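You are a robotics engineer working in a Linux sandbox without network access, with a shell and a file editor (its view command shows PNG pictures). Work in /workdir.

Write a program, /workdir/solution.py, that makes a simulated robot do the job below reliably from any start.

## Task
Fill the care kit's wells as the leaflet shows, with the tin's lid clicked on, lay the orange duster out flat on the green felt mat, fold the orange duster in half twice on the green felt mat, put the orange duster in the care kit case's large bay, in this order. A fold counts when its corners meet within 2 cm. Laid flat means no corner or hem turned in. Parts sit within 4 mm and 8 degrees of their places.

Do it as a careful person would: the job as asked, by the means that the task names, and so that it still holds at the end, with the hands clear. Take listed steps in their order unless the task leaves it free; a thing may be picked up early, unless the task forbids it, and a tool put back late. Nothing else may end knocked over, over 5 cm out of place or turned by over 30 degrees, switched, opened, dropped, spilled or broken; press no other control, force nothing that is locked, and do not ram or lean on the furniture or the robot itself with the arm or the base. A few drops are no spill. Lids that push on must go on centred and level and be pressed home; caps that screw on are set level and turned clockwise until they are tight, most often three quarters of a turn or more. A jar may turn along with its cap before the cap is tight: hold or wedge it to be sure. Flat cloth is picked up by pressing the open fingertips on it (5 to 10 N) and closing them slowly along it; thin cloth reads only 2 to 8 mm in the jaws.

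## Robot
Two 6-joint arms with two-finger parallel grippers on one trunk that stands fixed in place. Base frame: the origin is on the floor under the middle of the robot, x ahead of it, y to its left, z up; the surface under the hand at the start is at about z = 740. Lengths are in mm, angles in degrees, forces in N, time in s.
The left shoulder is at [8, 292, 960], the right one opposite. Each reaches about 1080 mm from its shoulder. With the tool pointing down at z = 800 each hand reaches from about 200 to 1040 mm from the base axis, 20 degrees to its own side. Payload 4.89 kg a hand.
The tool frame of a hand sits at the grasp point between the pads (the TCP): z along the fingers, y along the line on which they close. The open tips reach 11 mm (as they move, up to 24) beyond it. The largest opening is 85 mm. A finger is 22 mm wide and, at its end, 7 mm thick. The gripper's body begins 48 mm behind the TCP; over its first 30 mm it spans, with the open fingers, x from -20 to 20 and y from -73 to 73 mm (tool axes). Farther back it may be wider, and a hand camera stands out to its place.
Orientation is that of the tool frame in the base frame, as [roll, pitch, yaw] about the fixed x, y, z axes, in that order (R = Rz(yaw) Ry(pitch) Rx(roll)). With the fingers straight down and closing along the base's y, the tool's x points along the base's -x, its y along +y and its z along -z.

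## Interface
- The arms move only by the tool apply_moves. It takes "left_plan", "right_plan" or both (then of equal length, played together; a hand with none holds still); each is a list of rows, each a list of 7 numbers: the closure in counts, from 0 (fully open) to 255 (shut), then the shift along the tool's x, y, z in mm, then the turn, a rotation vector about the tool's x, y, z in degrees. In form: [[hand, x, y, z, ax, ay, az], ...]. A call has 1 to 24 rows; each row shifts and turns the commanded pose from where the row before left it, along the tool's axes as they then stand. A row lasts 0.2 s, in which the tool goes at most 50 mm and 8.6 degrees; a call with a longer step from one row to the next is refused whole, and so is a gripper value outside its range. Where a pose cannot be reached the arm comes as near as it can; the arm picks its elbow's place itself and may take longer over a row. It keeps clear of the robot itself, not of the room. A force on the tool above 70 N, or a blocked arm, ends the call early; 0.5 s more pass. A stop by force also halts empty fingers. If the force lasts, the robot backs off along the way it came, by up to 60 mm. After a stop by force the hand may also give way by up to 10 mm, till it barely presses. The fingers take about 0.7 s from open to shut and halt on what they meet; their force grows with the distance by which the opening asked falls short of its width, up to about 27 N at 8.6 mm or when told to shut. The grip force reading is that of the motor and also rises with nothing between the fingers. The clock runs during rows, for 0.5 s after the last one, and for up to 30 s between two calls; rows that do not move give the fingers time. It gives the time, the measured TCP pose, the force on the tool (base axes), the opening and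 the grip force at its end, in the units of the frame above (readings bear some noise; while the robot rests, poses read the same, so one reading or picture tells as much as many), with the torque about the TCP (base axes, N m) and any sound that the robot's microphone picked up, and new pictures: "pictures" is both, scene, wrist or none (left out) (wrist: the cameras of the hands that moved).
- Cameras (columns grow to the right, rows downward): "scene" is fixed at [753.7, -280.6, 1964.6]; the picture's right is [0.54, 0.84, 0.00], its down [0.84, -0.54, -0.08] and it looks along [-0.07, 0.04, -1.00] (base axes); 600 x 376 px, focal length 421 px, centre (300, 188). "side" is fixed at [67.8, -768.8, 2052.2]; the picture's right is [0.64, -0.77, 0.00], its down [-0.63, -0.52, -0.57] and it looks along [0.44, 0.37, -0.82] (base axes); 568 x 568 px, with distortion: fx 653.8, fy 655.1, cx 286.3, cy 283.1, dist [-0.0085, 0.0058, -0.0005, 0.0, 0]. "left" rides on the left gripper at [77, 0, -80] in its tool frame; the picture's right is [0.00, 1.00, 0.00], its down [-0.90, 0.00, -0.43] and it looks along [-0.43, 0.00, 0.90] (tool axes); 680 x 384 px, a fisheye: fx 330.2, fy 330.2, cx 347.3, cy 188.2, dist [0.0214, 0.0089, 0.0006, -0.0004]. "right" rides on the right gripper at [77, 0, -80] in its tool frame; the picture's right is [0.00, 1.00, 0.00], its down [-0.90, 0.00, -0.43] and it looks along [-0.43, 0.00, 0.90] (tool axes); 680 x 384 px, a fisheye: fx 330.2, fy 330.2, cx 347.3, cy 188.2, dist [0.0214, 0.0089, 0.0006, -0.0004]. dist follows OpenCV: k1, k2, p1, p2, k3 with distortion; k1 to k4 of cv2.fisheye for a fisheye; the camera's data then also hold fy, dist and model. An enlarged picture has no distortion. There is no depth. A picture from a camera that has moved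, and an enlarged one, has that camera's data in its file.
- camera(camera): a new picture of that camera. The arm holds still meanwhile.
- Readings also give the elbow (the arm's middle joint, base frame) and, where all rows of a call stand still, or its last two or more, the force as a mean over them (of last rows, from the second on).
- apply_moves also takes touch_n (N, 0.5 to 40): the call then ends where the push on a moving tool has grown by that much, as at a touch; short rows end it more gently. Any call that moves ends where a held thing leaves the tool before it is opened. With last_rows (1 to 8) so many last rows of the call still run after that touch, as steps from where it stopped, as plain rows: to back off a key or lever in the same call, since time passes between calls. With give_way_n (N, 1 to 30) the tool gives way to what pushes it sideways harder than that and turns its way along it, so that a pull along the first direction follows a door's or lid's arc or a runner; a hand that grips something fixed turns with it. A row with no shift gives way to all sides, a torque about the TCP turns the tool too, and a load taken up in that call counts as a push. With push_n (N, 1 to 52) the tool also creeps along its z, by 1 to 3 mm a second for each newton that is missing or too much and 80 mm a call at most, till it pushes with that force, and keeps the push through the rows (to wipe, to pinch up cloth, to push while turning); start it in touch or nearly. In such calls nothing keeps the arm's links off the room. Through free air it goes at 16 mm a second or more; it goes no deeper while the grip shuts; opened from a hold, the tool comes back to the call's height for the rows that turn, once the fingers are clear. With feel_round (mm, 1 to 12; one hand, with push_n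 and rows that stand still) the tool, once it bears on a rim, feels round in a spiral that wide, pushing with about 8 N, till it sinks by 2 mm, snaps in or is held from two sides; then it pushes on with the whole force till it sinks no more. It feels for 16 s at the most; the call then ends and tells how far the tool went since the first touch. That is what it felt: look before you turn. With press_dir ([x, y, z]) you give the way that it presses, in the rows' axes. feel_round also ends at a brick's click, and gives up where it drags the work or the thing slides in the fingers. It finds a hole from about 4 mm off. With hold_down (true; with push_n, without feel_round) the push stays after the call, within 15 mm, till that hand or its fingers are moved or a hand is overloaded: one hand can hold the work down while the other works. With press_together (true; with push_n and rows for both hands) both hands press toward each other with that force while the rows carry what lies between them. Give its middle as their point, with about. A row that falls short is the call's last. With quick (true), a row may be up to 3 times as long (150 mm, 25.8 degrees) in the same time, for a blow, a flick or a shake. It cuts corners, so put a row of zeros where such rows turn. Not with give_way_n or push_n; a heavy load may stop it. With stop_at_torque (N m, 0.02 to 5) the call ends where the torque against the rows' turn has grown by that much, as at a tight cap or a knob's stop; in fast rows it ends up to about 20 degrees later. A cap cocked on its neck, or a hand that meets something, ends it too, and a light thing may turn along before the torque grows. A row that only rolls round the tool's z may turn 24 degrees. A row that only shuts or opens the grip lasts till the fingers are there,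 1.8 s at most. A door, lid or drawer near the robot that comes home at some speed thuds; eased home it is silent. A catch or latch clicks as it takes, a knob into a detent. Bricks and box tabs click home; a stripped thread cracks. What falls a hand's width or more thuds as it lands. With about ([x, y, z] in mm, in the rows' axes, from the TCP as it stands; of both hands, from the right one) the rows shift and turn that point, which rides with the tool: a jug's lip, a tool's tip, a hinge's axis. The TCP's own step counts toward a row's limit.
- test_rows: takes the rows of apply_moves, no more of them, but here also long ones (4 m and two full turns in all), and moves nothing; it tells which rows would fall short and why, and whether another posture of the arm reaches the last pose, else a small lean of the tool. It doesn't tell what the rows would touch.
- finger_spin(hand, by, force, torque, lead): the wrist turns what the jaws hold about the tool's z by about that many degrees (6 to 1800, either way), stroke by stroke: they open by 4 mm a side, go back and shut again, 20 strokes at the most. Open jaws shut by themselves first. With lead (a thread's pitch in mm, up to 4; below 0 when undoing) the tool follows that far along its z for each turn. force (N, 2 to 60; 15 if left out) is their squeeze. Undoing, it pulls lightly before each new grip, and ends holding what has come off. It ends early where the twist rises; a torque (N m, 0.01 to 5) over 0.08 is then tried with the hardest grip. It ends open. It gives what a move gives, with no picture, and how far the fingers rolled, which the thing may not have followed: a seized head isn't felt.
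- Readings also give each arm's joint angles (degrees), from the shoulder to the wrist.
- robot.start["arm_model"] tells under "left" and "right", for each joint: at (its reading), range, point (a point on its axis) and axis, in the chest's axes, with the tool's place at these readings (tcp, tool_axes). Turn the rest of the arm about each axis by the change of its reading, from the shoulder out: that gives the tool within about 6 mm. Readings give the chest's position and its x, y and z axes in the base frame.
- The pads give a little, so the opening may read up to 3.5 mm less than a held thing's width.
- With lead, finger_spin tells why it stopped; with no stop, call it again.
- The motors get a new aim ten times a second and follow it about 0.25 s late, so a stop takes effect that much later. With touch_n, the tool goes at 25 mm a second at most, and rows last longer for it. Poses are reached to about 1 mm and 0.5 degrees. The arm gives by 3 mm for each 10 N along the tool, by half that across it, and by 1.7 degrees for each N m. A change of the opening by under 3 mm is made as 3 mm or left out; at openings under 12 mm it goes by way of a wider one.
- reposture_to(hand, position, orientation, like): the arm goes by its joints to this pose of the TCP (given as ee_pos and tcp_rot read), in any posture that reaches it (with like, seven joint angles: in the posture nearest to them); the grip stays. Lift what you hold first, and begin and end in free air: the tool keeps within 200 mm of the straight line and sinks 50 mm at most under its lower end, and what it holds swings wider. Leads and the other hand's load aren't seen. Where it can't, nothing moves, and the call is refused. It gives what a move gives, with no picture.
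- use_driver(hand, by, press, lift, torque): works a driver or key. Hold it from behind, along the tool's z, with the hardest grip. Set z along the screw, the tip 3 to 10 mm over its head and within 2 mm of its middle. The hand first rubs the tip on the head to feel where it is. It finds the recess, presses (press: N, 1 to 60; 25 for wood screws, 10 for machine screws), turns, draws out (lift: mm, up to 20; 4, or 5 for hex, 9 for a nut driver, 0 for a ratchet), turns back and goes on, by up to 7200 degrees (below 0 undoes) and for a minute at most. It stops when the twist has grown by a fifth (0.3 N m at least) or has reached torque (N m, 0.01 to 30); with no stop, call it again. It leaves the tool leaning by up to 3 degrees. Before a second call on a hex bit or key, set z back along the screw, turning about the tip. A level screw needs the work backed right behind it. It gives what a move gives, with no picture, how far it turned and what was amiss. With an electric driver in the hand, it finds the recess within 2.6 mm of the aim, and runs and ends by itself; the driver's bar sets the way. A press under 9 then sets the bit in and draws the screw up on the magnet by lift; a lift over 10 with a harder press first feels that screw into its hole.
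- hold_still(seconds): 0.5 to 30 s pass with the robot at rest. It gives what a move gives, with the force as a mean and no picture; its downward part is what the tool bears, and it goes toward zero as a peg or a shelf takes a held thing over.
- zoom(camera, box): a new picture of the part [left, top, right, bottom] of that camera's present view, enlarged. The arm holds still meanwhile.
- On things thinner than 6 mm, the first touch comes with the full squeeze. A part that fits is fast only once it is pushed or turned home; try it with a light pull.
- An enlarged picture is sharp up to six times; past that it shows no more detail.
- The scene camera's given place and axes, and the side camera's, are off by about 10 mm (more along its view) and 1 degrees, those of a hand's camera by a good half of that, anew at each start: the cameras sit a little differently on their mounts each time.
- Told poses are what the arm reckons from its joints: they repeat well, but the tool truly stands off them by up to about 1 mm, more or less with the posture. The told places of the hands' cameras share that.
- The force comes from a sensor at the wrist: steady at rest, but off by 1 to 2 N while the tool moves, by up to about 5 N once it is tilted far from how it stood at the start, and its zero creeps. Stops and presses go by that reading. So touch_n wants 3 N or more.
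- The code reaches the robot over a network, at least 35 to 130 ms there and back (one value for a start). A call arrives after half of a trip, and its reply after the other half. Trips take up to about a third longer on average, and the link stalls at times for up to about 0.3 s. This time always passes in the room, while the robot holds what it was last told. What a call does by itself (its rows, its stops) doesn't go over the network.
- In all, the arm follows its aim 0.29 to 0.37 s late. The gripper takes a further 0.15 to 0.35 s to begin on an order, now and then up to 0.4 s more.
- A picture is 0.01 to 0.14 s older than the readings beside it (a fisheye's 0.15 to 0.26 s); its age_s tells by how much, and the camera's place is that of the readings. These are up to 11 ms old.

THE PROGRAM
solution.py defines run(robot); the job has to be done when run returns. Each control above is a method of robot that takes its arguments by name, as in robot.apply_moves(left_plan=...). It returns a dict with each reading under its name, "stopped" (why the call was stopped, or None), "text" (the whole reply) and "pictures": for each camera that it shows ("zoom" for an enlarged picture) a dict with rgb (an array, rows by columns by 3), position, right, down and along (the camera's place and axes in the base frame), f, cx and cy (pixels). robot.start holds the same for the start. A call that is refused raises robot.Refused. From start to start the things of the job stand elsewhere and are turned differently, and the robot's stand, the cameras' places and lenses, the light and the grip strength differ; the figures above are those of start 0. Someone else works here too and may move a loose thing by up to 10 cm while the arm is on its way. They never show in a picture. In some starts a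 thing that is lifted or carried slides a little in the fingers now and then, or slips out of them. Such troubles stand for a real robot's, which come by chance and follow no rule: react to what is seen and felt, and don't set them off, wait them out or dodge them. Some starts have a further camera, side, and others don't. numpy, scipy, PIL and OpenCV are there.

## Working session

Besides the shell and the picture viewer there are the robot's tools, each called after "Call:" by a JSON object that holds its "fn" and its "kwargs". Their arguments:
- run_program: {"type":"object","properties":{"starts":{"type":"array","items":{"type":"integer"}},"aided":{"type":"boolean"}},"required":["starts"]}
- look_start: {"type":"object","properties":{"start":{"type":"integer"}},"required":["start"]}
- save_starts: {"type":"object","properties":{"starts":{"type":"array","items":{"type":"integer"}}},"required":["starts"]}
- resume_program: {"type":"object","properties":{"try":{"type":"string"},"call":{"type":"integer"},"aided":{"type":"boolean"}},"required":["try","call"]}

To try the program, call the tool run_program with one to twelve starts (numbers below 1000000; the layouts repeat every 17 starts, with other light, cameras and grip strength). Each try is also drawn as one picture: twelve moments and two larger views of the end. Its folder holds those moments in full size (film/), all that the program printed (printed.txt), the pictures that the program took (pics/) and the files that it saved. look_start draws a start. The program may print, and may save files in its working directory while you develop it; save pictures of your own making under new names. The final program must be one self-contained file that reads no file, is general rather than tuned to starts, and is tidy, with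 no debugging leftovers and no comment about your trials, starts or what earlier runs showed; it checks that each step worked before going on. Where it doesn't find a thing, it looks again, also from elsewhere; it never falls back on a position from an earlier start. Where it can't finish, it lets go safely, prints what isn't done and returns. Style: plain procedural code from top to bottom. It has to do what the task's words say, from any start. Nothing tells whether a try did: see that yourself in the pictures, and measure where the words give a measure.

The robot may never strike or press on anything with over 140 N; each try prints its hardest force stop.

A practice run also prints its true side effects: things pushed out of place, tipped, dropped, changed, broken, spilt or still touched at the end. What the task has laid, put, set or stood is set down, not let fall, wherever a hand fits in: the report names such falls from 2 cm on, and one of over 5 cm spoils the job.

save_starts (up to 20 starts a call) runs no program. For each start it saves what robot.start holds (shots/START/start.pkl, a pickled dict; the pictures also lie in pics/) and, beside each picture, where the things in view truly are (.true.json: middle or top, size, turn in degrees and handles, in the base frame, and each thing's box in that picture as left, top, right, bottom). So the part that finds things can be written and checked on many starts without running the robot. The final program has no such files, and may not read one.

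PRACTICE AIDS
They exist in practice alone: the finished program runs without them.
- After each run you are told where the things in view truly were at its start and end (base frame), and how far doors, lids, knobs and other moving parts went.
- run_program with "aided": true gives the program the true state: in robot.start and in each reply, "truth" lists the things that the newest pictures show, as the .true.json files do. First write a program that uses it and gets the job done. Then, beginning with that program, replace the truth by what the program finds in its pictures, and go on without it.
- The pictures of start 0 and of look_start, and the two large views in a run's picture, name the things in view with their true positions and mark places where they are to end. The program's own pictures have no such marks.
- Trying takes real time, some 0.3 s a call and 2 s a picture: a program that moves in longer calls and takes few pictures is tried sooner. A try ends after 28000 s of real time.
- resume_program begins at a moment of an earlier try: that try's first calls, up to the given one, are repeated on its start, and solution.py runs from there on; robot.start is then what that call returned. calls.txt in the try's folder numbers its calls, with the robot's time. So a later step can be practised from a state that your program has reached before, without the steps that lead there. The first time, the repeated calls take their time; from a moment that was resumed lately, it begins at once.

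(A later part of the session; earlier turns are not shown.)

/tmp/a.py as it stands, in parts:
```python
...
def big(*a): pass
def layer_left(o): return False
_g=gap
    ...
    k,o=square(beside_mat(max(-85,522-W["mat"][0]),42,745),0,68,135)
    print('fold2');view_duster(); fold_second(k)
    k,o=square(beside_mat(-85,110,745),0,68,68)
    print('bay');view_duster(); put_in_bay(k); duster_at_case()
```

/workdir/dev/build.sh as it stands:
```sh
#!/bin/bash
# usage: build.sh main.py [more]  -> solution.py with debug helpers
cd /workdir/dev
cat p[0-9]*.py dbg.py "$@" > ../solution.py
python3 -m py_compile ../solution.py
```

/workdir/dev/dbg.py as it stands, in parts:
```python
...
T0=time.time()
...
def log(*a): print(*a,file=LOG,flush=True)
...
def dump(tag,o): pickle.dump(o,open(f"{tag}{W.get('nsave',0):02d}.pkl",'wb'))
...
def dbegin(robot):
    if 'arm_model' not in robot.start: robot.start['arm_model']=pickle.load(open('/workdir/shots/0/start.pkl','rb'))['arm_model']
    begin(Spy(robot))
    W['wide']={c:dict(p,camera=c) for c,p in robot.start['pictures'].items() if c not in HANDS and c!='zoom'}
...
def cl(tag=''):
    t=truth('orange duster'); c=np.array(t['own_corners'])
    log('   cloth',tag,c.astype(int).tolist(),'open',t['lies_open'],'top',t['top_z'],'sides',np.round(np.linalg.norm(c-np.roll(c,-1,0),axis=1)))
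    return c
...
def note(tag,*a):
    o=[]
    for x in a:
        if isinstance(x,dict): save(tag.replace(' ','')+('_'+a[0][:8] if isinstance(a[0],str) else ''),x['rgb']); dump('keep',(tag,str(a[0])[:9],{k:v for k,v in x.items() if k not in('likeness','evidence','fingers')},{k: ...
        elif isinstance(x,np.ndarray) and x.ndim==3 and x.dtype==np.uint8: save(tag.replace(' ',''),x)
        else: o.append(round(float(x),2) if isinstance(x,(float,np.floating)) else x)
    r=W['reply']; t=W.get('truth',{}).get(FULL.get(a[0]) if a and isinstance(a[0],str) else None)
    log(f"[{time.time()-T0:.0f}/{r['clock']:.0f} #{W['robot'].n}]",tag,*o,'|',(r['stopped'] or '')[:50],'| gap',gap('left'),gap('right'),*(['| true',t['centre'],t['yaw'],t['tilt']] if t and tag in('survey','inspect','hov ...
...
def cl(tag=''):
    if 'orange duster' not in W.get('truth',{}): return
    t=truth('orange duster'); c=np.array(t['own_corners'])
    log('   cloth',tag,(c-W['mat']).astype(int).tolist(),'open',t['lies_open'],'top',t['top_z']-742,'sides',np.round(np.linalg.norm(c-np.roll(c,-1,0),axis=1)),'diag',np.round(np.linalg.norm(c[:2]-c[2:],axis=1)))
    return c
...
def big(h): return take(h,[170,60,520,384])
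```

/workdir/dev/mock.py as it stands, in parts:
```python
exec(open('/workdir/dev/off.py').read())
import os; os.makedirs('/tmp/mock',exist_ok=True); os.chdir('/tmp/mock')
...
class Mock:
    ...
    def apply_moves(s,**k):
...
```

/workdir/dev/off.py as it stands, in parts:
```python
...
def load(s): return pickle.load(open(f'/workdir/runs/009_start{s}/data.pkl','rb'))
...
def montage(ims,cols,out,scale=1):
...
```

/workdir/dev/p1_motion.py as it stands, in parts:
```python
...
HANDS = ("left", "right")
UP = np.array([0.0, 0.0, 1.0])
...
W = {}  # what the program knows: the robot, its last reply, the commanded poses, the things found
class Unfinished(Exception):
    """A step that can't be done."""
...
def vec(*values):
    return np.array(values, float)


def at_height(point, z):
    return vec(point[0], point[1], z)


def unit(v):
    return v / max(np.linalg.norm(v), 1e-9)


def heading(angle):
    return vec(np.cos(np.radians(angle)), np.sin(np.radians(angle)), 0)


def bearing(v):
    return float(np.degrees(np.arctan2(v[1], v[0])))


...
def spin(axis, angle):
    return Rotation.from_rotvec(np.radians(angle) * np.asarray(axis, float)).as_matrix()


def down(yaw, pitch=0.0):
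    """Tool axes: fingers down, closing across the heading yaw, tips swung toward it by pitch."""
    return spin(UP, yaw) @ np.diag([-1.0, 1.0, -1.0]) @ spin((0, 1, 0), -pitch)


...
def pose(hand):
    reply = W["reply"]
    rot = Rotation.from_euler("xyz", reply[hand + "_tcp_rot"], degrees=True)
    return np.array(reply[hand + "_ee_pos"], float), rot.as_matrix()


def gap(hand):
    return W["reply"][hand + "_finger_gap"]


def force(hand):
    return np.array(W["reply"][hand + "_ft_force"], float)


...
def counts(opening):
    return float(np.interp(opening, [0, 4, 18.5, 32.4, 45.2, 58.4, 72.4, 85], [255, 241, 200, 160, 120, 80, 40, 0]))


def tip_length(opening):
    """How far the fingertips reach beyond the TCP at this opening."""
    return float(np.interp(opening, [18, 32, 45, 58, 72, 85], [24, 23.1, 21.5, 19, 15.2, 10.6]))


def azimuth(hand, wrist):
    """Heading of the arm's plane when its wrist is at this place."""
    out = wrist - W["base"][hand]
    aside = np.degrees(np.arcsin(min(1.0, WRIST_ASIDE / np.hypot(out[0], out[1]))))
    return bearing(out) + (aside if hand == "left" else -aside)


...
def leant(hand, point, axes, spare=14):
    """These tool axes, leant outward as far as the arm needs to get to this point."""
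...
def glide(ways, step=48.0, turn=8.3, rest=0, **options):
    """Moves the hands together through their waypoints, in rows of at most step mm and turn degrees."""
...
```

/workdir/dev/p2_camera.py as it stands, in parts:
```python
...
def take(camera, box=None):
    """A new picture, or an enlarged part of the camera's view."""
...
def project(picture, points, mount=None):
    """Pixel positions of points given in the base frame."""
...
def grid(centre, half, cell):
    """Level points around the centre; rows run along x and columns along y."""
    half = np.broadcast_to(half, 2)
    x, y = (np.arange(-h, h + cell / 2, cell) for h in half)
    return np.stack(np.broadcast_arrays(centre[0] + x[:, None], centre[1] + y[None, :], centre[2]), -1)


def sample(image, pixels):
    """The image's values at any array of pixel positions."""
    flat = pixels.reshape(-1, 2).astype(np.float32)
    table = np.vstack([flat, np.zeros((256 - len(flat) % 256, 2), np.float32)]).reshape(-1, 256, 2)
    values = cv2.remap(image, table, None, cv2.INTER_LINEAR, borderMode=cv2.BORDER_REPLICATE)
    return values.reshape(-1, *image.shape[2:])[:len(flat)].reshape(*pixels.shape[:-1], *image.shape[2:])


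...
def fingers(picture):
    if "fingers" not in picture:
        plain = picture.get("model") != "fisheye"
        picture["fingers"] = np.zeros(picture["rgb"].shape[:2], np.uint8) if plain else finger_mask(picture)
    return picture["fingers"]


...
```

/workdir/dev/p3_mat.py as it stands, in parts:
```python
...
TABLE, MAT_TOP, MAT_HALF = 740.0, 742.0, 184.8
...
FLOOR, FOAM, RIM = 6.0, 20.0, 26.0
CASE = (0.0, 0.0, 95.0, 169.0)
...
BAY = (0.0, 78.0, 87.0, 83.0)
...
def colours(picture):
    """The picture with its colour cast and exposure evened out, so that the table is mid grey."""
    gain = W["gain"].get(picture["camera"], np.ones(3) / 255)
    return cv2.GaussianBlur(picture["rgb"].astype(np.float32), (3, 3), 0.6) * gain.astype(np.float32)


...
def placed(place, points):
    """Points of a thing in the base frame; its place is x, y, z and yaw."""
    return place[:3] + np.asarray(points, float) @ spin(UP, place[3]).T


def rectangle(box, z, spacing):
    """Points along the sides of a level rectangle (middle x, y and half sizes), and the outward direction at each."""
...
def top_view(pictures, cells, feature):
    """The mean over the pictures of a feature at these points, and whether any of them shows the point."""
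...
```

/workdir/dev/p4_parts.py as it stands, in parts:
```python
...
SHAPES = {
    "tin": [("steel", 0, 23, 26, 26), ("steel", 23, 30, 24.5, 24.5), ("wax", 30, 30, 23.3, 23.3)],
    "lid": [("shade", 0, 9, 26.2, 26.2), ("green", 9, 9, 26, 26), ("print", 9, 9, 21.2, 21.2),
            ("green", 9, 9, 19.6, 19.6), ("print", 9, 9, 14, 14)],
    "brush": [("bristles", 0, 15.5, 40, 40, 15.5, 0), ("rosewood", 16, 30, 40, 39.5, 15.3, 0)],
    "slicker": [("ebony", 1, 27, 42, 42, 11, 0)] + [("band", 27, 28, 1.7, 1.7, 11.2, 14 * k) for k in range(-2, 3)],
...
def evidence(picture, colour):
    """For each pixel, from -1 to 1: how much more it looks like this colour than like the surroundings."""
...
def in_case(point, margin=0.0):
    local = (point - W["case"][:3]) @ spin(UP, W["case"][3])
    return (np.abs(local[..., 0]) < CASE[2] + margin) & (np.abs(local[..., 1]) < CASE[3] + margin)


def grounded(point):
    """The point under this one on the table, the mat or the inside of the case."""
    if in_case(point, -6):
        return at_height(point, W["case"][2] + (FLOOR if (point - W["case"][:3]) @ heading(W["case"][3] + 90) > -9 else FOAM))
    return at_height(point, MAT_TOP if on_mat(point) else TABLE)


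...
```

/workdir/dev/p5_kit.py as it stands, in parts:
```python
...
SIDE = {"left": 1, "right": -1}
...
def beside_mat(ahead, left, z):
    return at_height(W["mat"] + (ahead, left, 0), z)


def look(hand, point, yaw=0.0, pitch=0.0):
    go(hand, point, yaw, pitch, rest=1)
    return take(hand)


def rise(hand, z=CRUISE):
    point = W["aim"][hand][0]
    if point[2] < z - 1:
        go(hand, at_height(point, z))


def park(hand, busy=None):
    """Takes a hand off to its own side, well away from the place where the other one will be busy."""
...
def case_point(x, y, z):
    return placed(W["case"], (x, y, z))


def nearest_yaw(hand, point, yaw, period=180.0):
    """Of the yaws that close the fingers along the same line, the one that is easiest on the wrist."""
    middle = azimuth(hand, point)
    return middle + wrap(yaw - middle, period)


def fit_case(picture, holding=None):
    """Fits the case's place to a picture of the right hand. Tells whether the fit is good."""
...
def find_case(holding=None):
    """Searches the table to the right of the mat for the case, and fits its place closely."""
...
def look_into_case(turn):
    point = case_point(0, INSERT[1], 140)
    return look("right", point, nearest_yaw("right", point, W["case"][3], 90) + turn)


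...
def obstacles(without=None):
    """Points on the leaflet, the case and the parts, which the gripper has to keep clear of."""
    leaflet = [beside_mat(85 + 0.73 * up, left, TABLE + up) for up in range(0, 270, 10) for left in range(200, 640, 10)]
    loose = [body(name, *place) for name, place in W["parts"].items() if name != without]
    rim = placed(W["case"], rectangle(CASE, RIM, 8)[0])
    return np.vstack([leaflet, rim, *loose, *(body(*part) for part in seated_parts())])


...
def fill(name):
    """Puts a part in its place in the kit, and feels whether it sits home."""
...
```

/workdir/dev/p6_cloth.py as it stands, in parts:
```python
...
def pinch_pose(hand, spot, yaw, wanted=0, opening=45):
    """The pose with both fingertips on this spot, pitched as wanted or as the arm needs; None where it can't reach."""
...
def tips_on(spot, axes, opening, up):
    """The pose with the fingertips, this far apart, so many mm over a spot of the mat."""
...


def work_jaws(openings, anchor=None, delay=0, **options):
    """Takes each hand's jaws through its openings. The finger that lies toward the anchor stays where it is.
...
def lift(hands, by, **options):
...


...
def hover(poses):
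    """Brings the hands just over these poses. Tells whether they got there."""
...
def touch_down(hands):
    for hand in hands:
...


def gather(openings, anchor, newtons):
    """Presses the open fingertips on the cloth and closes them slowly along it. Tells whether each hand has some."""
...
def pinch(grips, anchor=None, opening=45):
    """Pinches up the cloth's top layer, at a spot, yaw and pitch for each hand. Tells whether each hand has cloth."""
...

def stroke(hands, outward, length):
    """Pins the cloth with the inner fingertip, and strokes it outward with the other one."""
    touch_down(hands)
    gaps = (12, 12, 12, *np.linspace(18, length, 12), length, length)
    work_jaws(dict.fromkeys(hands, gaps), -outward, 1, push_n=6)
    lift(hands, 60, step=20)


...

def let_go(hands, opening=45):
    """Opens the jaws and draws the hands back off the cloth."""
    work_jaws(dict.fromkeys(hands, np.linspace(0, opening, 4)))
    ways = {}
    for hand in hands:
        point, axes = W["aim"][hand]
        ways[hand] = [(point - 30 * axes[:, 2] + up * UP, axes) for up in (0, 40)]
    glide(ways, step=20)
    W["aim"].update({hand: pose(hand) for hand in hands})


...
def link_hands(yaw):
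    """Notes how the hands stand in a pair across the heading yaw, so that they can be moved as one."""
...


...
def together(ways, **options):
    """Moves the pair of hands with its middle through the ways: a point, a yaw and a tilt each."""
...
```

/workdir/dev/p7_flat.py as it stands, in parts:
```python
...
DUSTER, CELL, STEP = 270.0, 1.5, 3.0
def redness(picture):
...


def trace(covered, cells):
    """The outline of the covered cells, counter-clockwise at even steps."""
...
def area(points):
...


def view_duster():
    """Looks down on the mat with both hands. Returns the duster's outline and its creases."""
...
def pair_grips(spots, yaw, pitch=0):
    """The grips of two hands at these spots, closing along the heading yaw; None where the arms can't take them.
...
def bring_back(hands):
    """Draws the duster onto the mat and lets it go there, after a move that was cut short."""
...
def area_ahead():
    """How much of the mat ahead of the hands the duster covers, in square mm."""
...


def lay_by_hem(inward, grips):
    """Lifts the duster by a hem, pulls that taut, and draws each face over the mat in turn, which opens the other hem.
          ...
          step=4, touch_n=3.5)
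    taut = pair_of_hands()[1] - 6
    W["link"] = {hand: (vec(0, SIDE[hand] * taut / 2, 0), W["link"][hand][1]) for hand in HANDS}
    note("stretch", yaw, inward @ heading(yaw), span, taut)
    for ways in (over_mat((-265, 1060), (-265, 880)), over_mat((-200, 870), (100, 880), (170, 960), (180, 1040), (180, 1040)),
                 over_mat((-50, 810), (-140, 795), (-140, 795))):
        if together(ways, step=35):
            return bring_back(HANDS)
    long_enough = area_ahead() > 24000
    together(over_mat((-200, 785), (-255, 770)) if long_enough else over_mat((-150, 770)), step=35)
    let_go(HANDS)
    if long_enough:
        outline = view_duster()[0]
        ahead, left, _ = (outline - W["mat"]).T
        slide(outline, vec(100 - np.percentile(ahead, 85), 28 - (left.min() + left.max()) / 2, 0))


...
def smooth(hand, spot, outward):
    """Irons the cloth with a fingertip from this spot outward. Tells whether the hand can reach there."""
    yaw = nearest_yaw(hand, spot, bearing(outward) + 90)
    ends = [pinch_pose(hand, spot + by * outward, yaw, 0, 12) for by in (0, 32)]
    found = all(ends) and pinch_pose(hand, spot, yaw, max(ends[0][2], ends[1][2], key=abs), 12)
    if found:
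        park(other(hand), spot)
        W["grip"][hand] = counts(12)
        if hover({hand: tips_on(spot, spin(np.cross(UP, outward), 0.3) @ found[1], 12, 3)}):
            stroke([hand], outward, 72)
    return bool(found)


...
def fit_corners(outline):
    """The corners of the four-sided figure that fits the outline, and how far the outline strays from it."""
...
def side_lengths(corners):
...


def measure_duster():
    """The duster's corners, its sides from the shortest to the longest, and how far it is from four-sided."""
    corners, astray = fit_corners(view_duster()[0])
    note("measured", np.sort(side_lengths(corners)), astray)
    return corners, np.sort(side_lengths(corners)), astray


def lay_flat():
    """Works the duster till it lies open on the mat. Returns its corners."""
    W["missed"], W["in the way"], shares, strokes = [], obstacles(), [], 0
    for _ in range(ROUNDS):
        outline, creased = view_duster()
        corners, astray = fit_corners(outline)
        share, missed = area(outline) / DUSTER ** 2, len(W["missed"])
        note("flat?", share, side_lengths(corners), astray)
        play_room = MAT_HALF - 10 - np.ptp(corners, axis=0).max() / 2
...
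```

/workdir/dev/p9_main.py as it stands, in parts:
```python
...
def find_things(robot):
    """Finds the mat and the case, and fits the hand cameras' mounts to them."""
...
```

```bash
cd /workdir/dev; mkdir -p old/v64; cp p*.py old/v64/; python3 - <<'E'
import re
s=open('p6_cloth.py').read()
a=s.index('def stroke(hands'); b=s.index('def let_go(')
new='''def stroke(hand, outward, length):
    """Pins the cloth with the inner fingertip, and strokes it outward with the other one."""
    touch_down([hand])
    work_jaws({hand: (12, 12, 12, *np.linspace(18, length, 12), length, length)}, -outward, 1, push_n=6)
    lift([hand], 60, step=20)


def cloth_left(outward):
    """The share of the place that the right hand's outer finger has swept where cloth still lies."""
    picture, (point, axes) = take("right"), pose("right")
    ahead, aside = np.meshgrid(np.arange(2, 17, 2), np.arange(13, 31, 2))
    cells = at_height(point + tip_length(0) * axes[:, 2], MAT_TOP) + ahead[..., None] * axes[:, 0] + aside[..., None] * outward
    cells[..., 2] = MAT_TOP + 1
    note("caught", big("right"), np.mean(sample(redness(picture), project(picture, cells)) > 0.06), np.degrees(np.arcsin(axes[2, 1]))); cl()
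    return np.mean(sample(redness(picture), project(picture, cells)) > 0.06)


def load_on_fingertips(hand):
    """The force on the hand, and its torque about the point between the fingertips, in N mm."""
    lever = tip_length(gap(hand)) * pose(hand)[1][:, 2]
    return np.array([force(hand), 1000 * vec(*W["reply"][hand + "_torque"]) - np.cross(lever, force(hand))])


def settle(hand, outward, free):
    """Rolls the pressing hand till both fingertips bear, the outer one a little more. Free is the load in the air."""
    axis, roll = np.cross(UP, outward), 0.0
    for _ in range(6):
        rows = [[W["grip"][hand], 0, 0, 0, *(turn * W["aim"][hand][1].T @ axis).tolist()] for turn in (roll, 0, 0, 0, 0)]
        W["reply"] = W["robot"].apply_moves(**{hand + "_plan": rows}, about=[0, 0, tip_length(gap(hand))], push_n=12)
        W["aim"][hand] = pose(hand)
        push, torque = load_on_fingertips(hand) - free
        excess = -(torque @ axis) / (max(push[2], 4) * (gap(hand) / 2 + 3.5)) - 0.25
        note("settle", roll, np.degrees(np.arcsin(abs(pose(hand)[1][2, 1]))), excess + 0.25, push[2])
        if abs(excess) < 0.35:
            return
        roll = -0.8 * np.clip(excess, -1, 1)


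def catch(edge, outward, axes, layers):
    """Takes all the layers at a point of an edge with the right hand. Tells whether it has them.

    The inner finger pins the layers, and the outer one, rolled down onto the mat, sweeps their edge up against it."""
    park("left")
    for wider in (0, 6, 12):
        opening, rolled = 42 + 2 * layers + wider, spin(np.cross(UP, outward), 0.7 + 0.52 * layers) @ axes
        W["grip"]["right"] = counts(opening)
        if not hover({"right": tips_on(edge - (opening / 2 - 5 - wider / 3) * outward, rolled, opening, 3)}):
            break
        W["reply"] = W["robot"].hold_still(seconds=0.5)
        free = load_on_fingertips("right")
        touch_down(["right"])
        settle("right", outward, free)
        if gather({"right": opening}, -outward, 12) and cloth_left(outward) < (0.12 if layers == 2 else 0.5):
            lift(["right"], 16, step=5)
            note("lifted")
            if gap("right") > layers:
                return True
            lift(["right"], -8)
        stroke("right", outward, opening)
        note("CATCH AGAIN", big("right")); cl()
    return False


'''
s=s[:a]+new+s[b:]
open('p6_cloth.py','w').write(s)
s=open('p7_flat.py').read()
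s=s.replace('stroke([hand], outward, 72)','stroke(hand, outward, 72)')
s=s.replace('long_enough = area_ahead() > 24000','long_enough = area_ahead() > (15000 if taut > 200 else 24000)')
a=s.index('def measure_duster'); b=s.index('def lay_flat')
s=s[:a]+'''def measure_duster():
    """The duster's corners, and how far it is from four-sided."""
    corners, astray = fit_corners(view_duster()[0])
    note("measured", np.sort(side_lengths(corners)), astray)
    return corners, astray


'''+s[b:]
open('p7_flat.py','w').write(s)
E
cat off.py; ls ../runs/063_start*/ | head -80; grep -h "stretch\|ahead" ../runs/063_start52/log.txt | head
```

```text
import sys,pickle,glob,json,time
for f in sorted(glob.glob('/workdir/dev/p[0-9]*.py')): exec(open(f).read())
from PIL import Image
np.set_printoptions(suppress=True,linewidth=200,precision=2)
W['mount']={}; W['gain']={}
STARTS=[17,2,3,4,5,8,9,11,12,13,14,24]
def load(s): return pickle.load(open(f'/workdir/runs/009_start{s}/data.pkl','rb'))
def loadcal(s):
    W.update(pickle.load(open(f'/workdir/dev/cal{s}.pkl','rb'))); return load(s)
def montage(ims,cols,out,scale=1):
    ims=[i if i.dtype==np.uint8 else np.clip(i*255,0,255).astype(np.uint8) for i in ims]
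    h=max(i.shape[0] for i in ims); w=max(i.shape[1] for i in ims)
    rows=-(-len(ims)//cols); M=np.zeros((rows*h,cols*w,3),np.uint8)
    for k,i in enumerate(ims):
        if i.ndim==2: i=np.dstack([i]*3)
        M[k//cols*h:k//cols*h+i.shape[0],k%cols*w:k%cols*w+i.shape[1]]=i
    if scale!=1: M=cv2.resize(M,None,fx=scale,fy=scale,interpolation=cv2.INTER_AREA if scale<1 else cv2.INTER_CUBIC)
    Image.fromarray(M).save('/workdir/pics/'+out)
def truths(s):
    T={}
    for f in glob.glob(f'/workdir/shots/{s}/pics/*.true.json'):
        j=json.load(open(f))
        for t in (j if isinstance(j,list) else j.get('things',j)): T[t['name']]=t
    return T
W['base']={'left':vec(60,420,960),'right':vec(60,-420,960)}
FULL=dict(tin='beeswax tin',lid='beeswax tin lid',brush='buffing brush',slicker='edge slicker',eraser='suede eraser',dauber='wool dauber',dye='leather dye bottle',oil='leather oil bottle')
def tpose(T,n):
    t=T[FULL[n]]; return vec(*t['centre'][:2],t['foot_top_z'][0]), t['yaw']+(90 if n=='eraser' else 0)
../runs/063_start52/:
W00.pkl
calls.txt
d01_top.png
d02_top.png
d03_top.png
d04_top.png
d05_top.png
d06_top.png
d07_top.png
d08_top.png
film
film.png
log.txt
pics
printed.txt
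solution.py
view01.pkl
view02.pkl
view03.pkl
view04.pkl
view05.pkl
view06.pkl
view07.pkl
view08.pkl

../runs/063_start54/:
W00.pkl
calls.txt
d01_top.png
d02_top.png
d03_top.png
d04_top.png
d05_top.png
d06_top.png
d07_top.png
d08_top.png
d09_caught.png
d10_top.png
film
film.png
keep09.pkl
log.txt
pics
printed.txt
solution.py
view01.pkl
view02.pkl
view03.pkl
view04.pkl
view05.pkl
view06.pkl
view07.pkl
view08.pkl
view10.pkl

../runs/063_start56/:
W00.pkl
calls.txt
d01_top.png
d02_top.png
d03_top.png
d04_top.png
d05_top.png
d06_top.png
d07_top.png
d08_top.png
d09_top.png
d10_caught.png
d11_laid.png
d12_opened.png
d13_released.png
d14_stroked.png
d15_top.png
film
film.png
keep10.pkl
keep11.pkl
keep12.pkl
keep13.pkl
[444/128 #67] stretch 56.49 -1.0 241.77 271.91 | stopped in row 8 (right hand): the force on the to | gap 2.1 3.2
[513/139 #72] ahead 4256 |  | gap 2.1 3.2
[592/166 #86] stretch 31.74 -1.0 198.87 216.5 | stopped in row 5 (left hand): the force on the too | gap 2.9 2.5
[651/178 #91] ahead 25296 |  | gap 2.9 2.5
```

```bash
cd /workdir/dev; cat > p8_fold.py <<'E'


# ---------------------------------------------------------------- folding the duster and putting it away

def side_toward(corners, course):
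    """The middle of the side that faces this heading, its outward direction, and the middle of the side across from it."""
    middles = (corners + np.roll(corners, -1, 0)) / 2
    side = np.argmax(middles @ heading(course))
    return middles[side], unit(np.cross(corners[(side + 1) % 4] - corners[side], UP)), middles[side - 2]


def fold_place():
    """Where the middle of the first fold belongs: near the robot, and far enough from the case for the fingers."""
    ahead = max(-152, 455 - W["mat"][0])
    rim = placed(W["case"], rectangle(CASE, RIM, 8)[0]) - W["mat"]
    nearest = rim[np.abs(rim[:, 0] - ahead - 75) < 110, 1].max(initial=-999)
    return beside_mat(ahead, np.clip(nearest + DUSTER / 2 + 42, 22, 42), 0)


def fold_first(corners):
    """Lifts the duster by its middle line, and draws the two hanging halves down onto the mat, the fold toward the robot."""
    for course in (90, 130, 50):
        left, _, right = side_toward(corners, course)
        yaw = bearing(left - right) - 90
        grips = pair_grips([left - 14 * heading(yaw + 90), right + 14 * heading(yaw + 90)], yaw)
        if grips:
            break
    if not grips or not pinch(grips):
        return let_go(HANDS)
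    middle, fold = link_hands(yaw), fold_place()
    note("fold 1", yaw, fold - W["mat"]); cl()
    ways = [(at_height(fold + (back, 0, 0), z), 0, tilt)
            for back, z, tilt in ((255, 915, 20), (245, 900, 20), (170, 872, 22), (70, 803, 33), (25, 778, 35), (0, 773, 35))]
    if (together([(at_height(middle, 800), yaw, 0), (at_height(middle, 915), yaw, 0), ways[0]], step=20, turn=6, rest=4)
            or together(ways[1:], step=15, rest=1)):
        return bring_back(HANDS)
    let_go(HANDS, 20)


def reopen(corners):
    """Lifts the doubled duster by its upper hem, so that it falls open, and lays it out."""
    hem, outward, _ = side_toward(corners, 0)
    grips = pair_grips([hem - 40 * outward + SIDE[hand] * 112 * np.cross(UP, outward) for hand in HANDS], bearing(outward))
    note("REOPEN", bool(grips))
    if grips:
        lay_by_hem(-outward, grips)


def fold_second(corners):
    """Turns the doubled duster's right end over onto its left one. Tells whether the hand got hold of the end."""
    end, outward, goal = side_toward(corners, -90)
    course, hemward, length = unit(goal - end), side_toward(corners, 0)[1], np.linalg.norm(goal - end)
    axes, edge = down(bearing(hemward)), end + 16 * hemward
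    if not catch(edge, outward, axes, 2):
        return False
    inset = (pose("right")[0] + tip_length(0) * pose("right")[1][:, 2] - edge) @ course
    radius = length / 2 - inset
    log("held", inset)

    def stage(along, up):
        point, _ = tips_on(edge + along * course + 2 * along / length * hemward, axes, 0, up)
        return point, leant("right", point, axes)

    arc = [stage(length / 2 + ahead * (radius - 6), 8 + up * radius) for ahead, up in ((-0.6, 0.5), (0, 0.8), (0.5, 0.6))]
    if glide({"right": [*arc, stage(length - inset - 24, 32)]}, step=12, rest=2):
        bring_back(["right"])
        return False
    note("laid", big("right")); cl()
    work_jaws({"right": (0, 20, 40, 50, 50)}, -course)
    glide({"right": [stage(length - inset + ahead, up) for ahead, up in ((25, 26), (35, 60), (35, 110))]}, step=14)
    note("released", big("right")); cl()
    smooth("right", goal + 53 * hemward - 72 * course, course)
    note("stroked", big("right")); cl()
    return True


def put_in_bay(corners):
    """Takes the folded duster by its near edge, and draws it over the case's rim into the large bay.

    Tells whether the hand got hold of the edge."""
    edge, outward, _ = side_toward(corners, 180)
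    bay = case_point(*BAY[:2], FLOOR)
    course = min(W["case"][3] + vec(0, 180), key=lambda course: heading(course) @ (bay - W["base"]["right"]))
    last = nearest_yaw("right", bay, W["case"][3] - 90, 360)
    last = last if abs(last - azimuth("right", bay)) < 155 else nearest_yaw("right", bay, last)
    first = nearest_yaw("right", edge, bearing(outward) - 90 * np.sign(heading(course) @ heading(last + 90)), 360)
    pitch = (pinch_pose("right", edge, first) or (0, 0, 0))[2]

    def stage(tips, yaw, tilt=0):
        axes = leant("right", tips + tip_length(0) * UP, spin(heading(course + 90), tilt) @ down(yaw))
        return tips - tip_length(0) * axes[:, 2], axes

    def lay(*ways):
        return {"right": [stage(bay + ahead * heading(course) + up * UP, last, tilt) for ahead, up, tilt in ways]}

    if not catch(edge, outward, down(first, pitch), 4):
        return False
    peel = [stage(edge - inward * outward + up * UP, first) for inward, up in ((55, 45), (115, 105), (115, 220))]
    if glide({"right": peel}, step=15) or glide(lay((-135, 220, 10), (-135, 125, 15)), step=25, rest=3):
        bring_back(["right"])
        return False
    note("over bay", big("right")); cl()
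    glide(lay((-128, 110, 15), (-65, 98, 18), (-10, 62, 25), (25, 32, 30), (42, 17, 30)), step=12, rest=1)
    note("in bay", big("right")); cl()
    let_go(["right"], 20)
    return True


def duster_at_case():
    """The level cells in and about the large bay that the duster covers, and their outline; None where it isn't there."""
    bay = case_point(*BAY[:2], FLOOR + 8)
    rise("right", 960)
    W["grip"]["right"] = 0.0
    pictures = [look("right", at_height(bay, 960), azimuth("right", bay) + turn) for turn in (-40, 40)]
    note("bay", pictures[0]); note("bay", pictures[1]); cl("end")
    return cover_at(bay, pictures)


def cover_at(bay, pictures):
    """The cells about the bay that these pictures show as the duster, and their outline; None where there are few."""
    cells = grid(bay, 210, 2.0)
    orange = top_view(pictures, cells, lambda picture: evidence(picture, "duster") > 0)[0] > 0.6
    labels, count = ndimage.label(ndimage.binary_opening(orange, iterations=3))
    sizes = np.bincount(labels[in_case(cells)], minlength=count + 1)[1:]
    if sizes.max(initial=0) < 400:
        return None
    covered, red = labels == 1 + sizes.argmax(), top_view(pictures, cells, redness)[0]
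    covered |= ndimage.binary_closing(covered, iterations=12) & (red > 0.72 * np.median(red[covered]))
    covered = ndimage.binary_fill_holes(covered)
    return cells[covered], trace(covered, cells)


def is_halved(corners, astray):
    """Whether this is the outline of the duster folded once, with its corners together."""
    sides = np.sort(side_lengths(corners))
    return astray < 14 and 128 < sides[0] and sides[1] < 144.5 and 261 < sides[2] and sides[3] < 284


def is_quartered(corners, astray):
    """Whether this is the outline of the duster folded twice, with its corners together."""
    return astray < 14 and 126 < side_lengths(corners).min() and side_lengths(corners).max() < 146.5


def lies_in_bay(outline):
    """Whether this is the outline of the folded duster, spread out and wholly within the bay's walls."""
    local = ((outline - W["case"][:3]) @ spin(UP, W["case"][3]))[:, :2] - BAY[:2]
    short, long = sorted(cv2.minAreaRect(local.astype(np.float32))[1])
    note("in bay?", local.min(0) + BAY[2:], BAY[2:] - local.max(0), short, long, area(outline) / (short * long))
    return (np.abs(local) < vec(*BAY[2:]) + 5).all() and 122 < short and long < 148 and area(outline) > 0.8 * short * long


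def take_back(covered, attempt):
    """Brings a duster that has come down badly in or about the case back to the mat."""
    spots = covered[np.argsort(np.linalg.norm(covered - covered.mean(0) - 20 * heading(120 * attempt), axis=1))]
    for spot, turn in itertools.product(spots[:len(spots) // 2], (0, 90)):
        yaw = nearest_yaw("right", spot, W["case"][3] + turn)
        if grounded(spot)[2] < TABLE + FLOOR + 4 and pinch_pose("right", spot, yaw):
            return bring_back(["right"]) if pinch({"right": (spot, yaw, 0)}) else let_go(["right"])


def check_case():
    """Makes sure where the case stands."""
    park("left")
    rise("right")
    W["grip"]["right"] = 0.0
    if not fit_case(look_into_case(0)):
        find_case()
    W["in the way"] = obstacles()


def fold_twice():
    """Lays the duster flat and folds it twice. Tells whether it got as far as the second fold."""
    fold_first(lay_flat())
    for _ in range(2):
        corners, astray = measure_duster()
        if not is_halved(corners, astray):
            if astray < 30 and 0.48 < area(corners) / DUSTER ** 2 < 0.65:
                reopen(corners)
            return False
        if fold_second(corners):
            return True
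    return False


def stow():
    """Puts the duster in the bay if it is well folded. Tells whether it lies well there; if not, it's left on the mat."""
    check_case()
    for _ in range(2):
        corners, astray = measure_duster()
        if not is_quartered(corners, astray) and not DEV:
            return False
        if put_in_bay(corners):
            break
    for attempt in range(4):
        found = duster_at_case()
        if found is None or (attempt == 0 and lies_in_bay(found[1])) or DEV:
            return found is not None
        take_back(found[0], attempt)
    return False


def fold_and_stow():
    """Lays the duster flat, folds it twice and puts it away. What comes out badly is opened and done again."""
    for _ in range(TRIES):
        if fold_twice() and stow():
            return
    raise Unfinished("the duster doesn't get folded and put away")
E
cat > /tmp/b.py <<'E'
exec(open('/workdir/dev/off.py').read())
def note(*a): print(*[np.round(x,2) if not isinstance(x,str) else x for x in a],end=' ')
ims=[]
for d in sorted(glob.glob('/workdir/runs/06[0-3]_start*')):
    K=[pickle.load(open(f,'rb')) for f in sorted(glob.glob(d+'/keep*.pkl'))]
    K=[k for k in K if k[0]=='bay']
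    if len(K)<2: continue
    W.update(K[0][3]); P=[K[0][2],K[1][2]]
    bay=case_point(*BAY[:2],FLOOR+8); f=cover_at(bay,P)
    print(d[-11:],end=' ')
    if f is None: print(None); continue
    print(lies_in_bay(f[1]))
    cells=grid(bay,130,1.0)
    im=np.clip(np.dstack([top_view(P,cells,lambda p:colours(p)[...,k])[0] for k in range(3)])*255,0,255).astype(np.uint8).copy()
    for p in f[1]: q=(p-cells[0,0]); cv2.circle(im,(int(q[1]),int(q[0])),1,(255,255,255))
    cv2.putText(im,d[-11:],(3,12),0,0.4,(255,255,0),1); ims.append(im)
montage(ims,6,'a.png')
E
python3 /tmp/b.py
```

```text
060_start10 in bay? [-5.26 -0.51] [ 5.1  13.75] 137.37 164.76 0.79 False
061_start10 in bay? [-22.47  41.78] [ 27.23 -37.16] 156.86 171.4 0.58 False
062_start10 in bay? [27.83 10.56] [ 2.64 14.54] 137.28 146.54 0.81 True
063_start58 in bay? [13.15  8.63] [17.13 17.48] 132.35 137.36 0.91 True
063_start61 None
063_start63 in bay? [16.15  8.74] [15.06 15.98] 135.21 139.4 0.92 True
063_start65 None
063_start66 in bay? [17.85  3.83] [ 6.16 17.78] 142.85 150.3 0.8 False
```

```bash
cd /workdir/dev; cat > f1.py <<'E'
ROUNDS=16; TRIES=2; DEV=True
note0=note
def note(*a):
    note0(*a)
    if time.time()-T0>84*60 and a[0]=='flat?': raise Unfinished('wall time')
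def run(robot):
    dbegin(robot); log('wall',time.strftime('%X'))
    try:
        find_things(robot)
        for name in SHAPES: fill(name)
        log('KIT DONE',time.strftime('%X'), W['robot'].n, W['reply']['clock'])
        pickle.dump({k:v for k,v in W.items() if k in('mount','gain','case','filled','parts','clicks','tin','mat','mat place')},open('W00.pkl','wb'))
        fold_and_stow()
        log('ALL DONE')
    except Unfinished as e: log('UNFINISHED',e)
    except Exception:
        import traceback; log(traceback.format_exc())
    log('wall',time.strftime('%X'))
E
python3 - <<'E'
s=open('/tmp/a.py').read()
s=s.replace("def layer_left(o): return False","def cloth_left(o): return 0").replace("FLIP=1","DEV=True")
s=s.replace("print('fold2');view_duster(); fold_second(k)","print('reopen',fold_place()-W['mat']);view_duster(); reopen(k); print('fold2');view_duster(); fold_second(k)")
s=s.replace("print('bay');view_duster(); put_in_bay(k); duster_at_case()","print('bay');view_duster(); put_in_bay(k); duster_at_case()")
open('/tmp/a.py','w').write(s)
E
time python3 /tmp/a.py 2>&1 | cut -c1-150 | tr '\n' ';' | sed 's/;0[0-9][0-9]_start/\n&/g' | cut -c1-500
```

```text
020_start0 [ 719.9 -180.7  742. ] 0.29 -0.64;REACH left [-29. -51.  13.] 2;REACH left [-27. -58.  13.] -5;REACH left [-27. -58.  13.] -5;REACH left [-27. -58.  13.] -5;REACH left [-27. -58.  13.] -5;REACH left [-27. -58.  16.] 0;smooth True smooth True smooth True smooth True fold1;reopen [-152.   22. -742.];fold2;bay
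;020_start1 [520.2  20.1 742. ] 0.37 -0.1;smooth True smooth True smooth True smooth True fold1;reopen [ -65.2   22.  -742. ];fold2;bay
;020_start10 [ 769.6 -129.5  742. ] 0.42 0.21;smooth True smooth True smooth True smooth True fold1;reopen [-152.   42. -742.];fold2;bay
;020_start13 [869.5 -28.9 742. ] 0.56 0.73;smooth True smooth True smooth True smooth True fold1;reopen [-152.   22. -742.];fold2;bay
;020_start15 [669.9 -79.4 742. ] 0.36 -0.41;smooth True smooth True smooth True smooth True fold1;reopen [-152.   22. -742.];fold2;bay
;020_start2 [ 720.4 -129.8  742. ] 0.37 -0.37;smooth True smooth True smooth True smooth True fold1;reopen [-152.   22. -742.];fold2;bay
;020_start3 [ 720.4 -230.   742. ] 0.35 0.45;smooth True smooth True smooth True smooth True fold1;reopen [-152.   42. -742.];fold2;bay
;020_start4 [ 870.3 -178.8  742. ] 0.26 -0.78;smooth False smooth True smooth True smooth True fold1;reopen [-152.   22. -742.];fold2;bay
;020_start5 [769.3 -81.  742. ] 0.3 -0.72;smooth True smooth True smooth True smooth True fold1;reopen [-152.   22. -742.];fold2;bay
;020_start6 [671.5 -31.6 742. ] 0.34 0.05;smooth True smooth True smooth True smooth True fold1;reopen [-152.   22. -742.];fold2;bay
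;020_start7 [819.9 -80.3 742. ] 0.47 -0.06;smooth True smooth True smooth True smooth True fold1;reopen [-152.   22. -742.];fold2;bay
;020_start9 [ 770.1 -179.5  742. ] 0.46 0.44;smooth True smooth True smooth True smooth True fold1;reopen [-152.   22. -742.];fold2;bay;
real	0m24.719s
user	0m23.735s
sys	0m1.175s
```

View /workdir/pics/a.png

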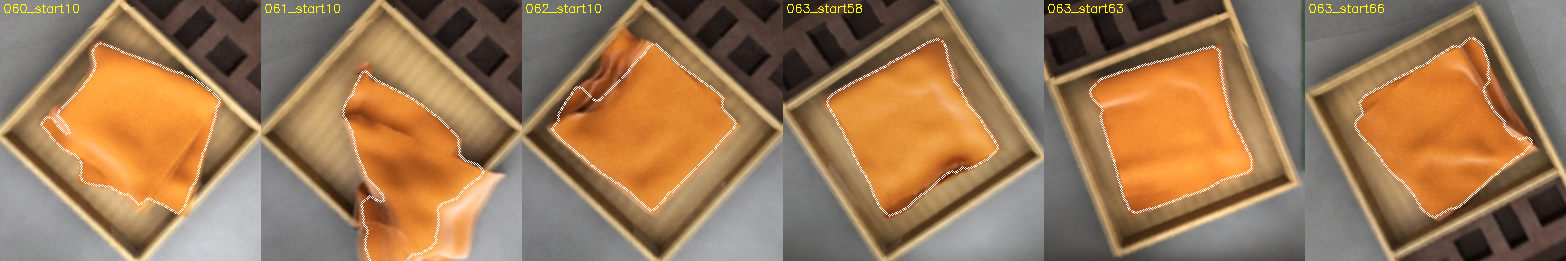

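```bash
cd /workdir/dev; python3 - <<'E'
s=open('p8_fold.py').read()
a=s.index("    cells = grid(bay, 210, 2.0)"); b=s.index("def is_halved")
s=s[:a]+'''    cells = grid(bay, 210, 2.0)
    red = top_view(pictures, cells, redness)[0]
    orange = top_view(pictures, cells, lambda picture: evidence(picture, "duster") > 0)[0] > 0.6
    orange = ndimage.binary_opening(orange, iterations=4) & in_case(cells)
    if orange.sum() < 400:
        return None
    labels = ndimage.label(ndimage.binary_opening(orange | (red > 0.72 * np.median(red[orange])), iterations=3))[0]
    covered = ndimage.binary_fill_holes(labels == 1 + np.bincount(labels[orange])[1:].argmax())
    return cells[covered], trace(covered, cells)


'''+s[b:]
open('p8_fold.py','w').write(s)
E
python3 /tmp/b.py; ./build.sh f1.py
```

```text
060_start10 in bay? [-5.45 -0.5 ] [ 2.46 12.4 ] 138.56 166.36 0.8 False
061_start10 in bay? [-18.79  41.13] [ 24.41 -36.91] 157.0 166.44 0.58 False
062_start10 in bay? [27.71 10.56] [-3.16 13.39] 135.42 150.49 0.91 False
063_start58 in bay? [12.7   6.93] [16.52 17.46] 135.07 139.78 0.92 True
063_start61 None
063_start63 in bay? [15.65  7.23] [14.94 16.05] 136.02 140.55 0.91 True
063_start65 None
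063_start66 in bay? [17.85  1.12] [ 6.21 17.  ] 145.69 150.29 0.82 False
```

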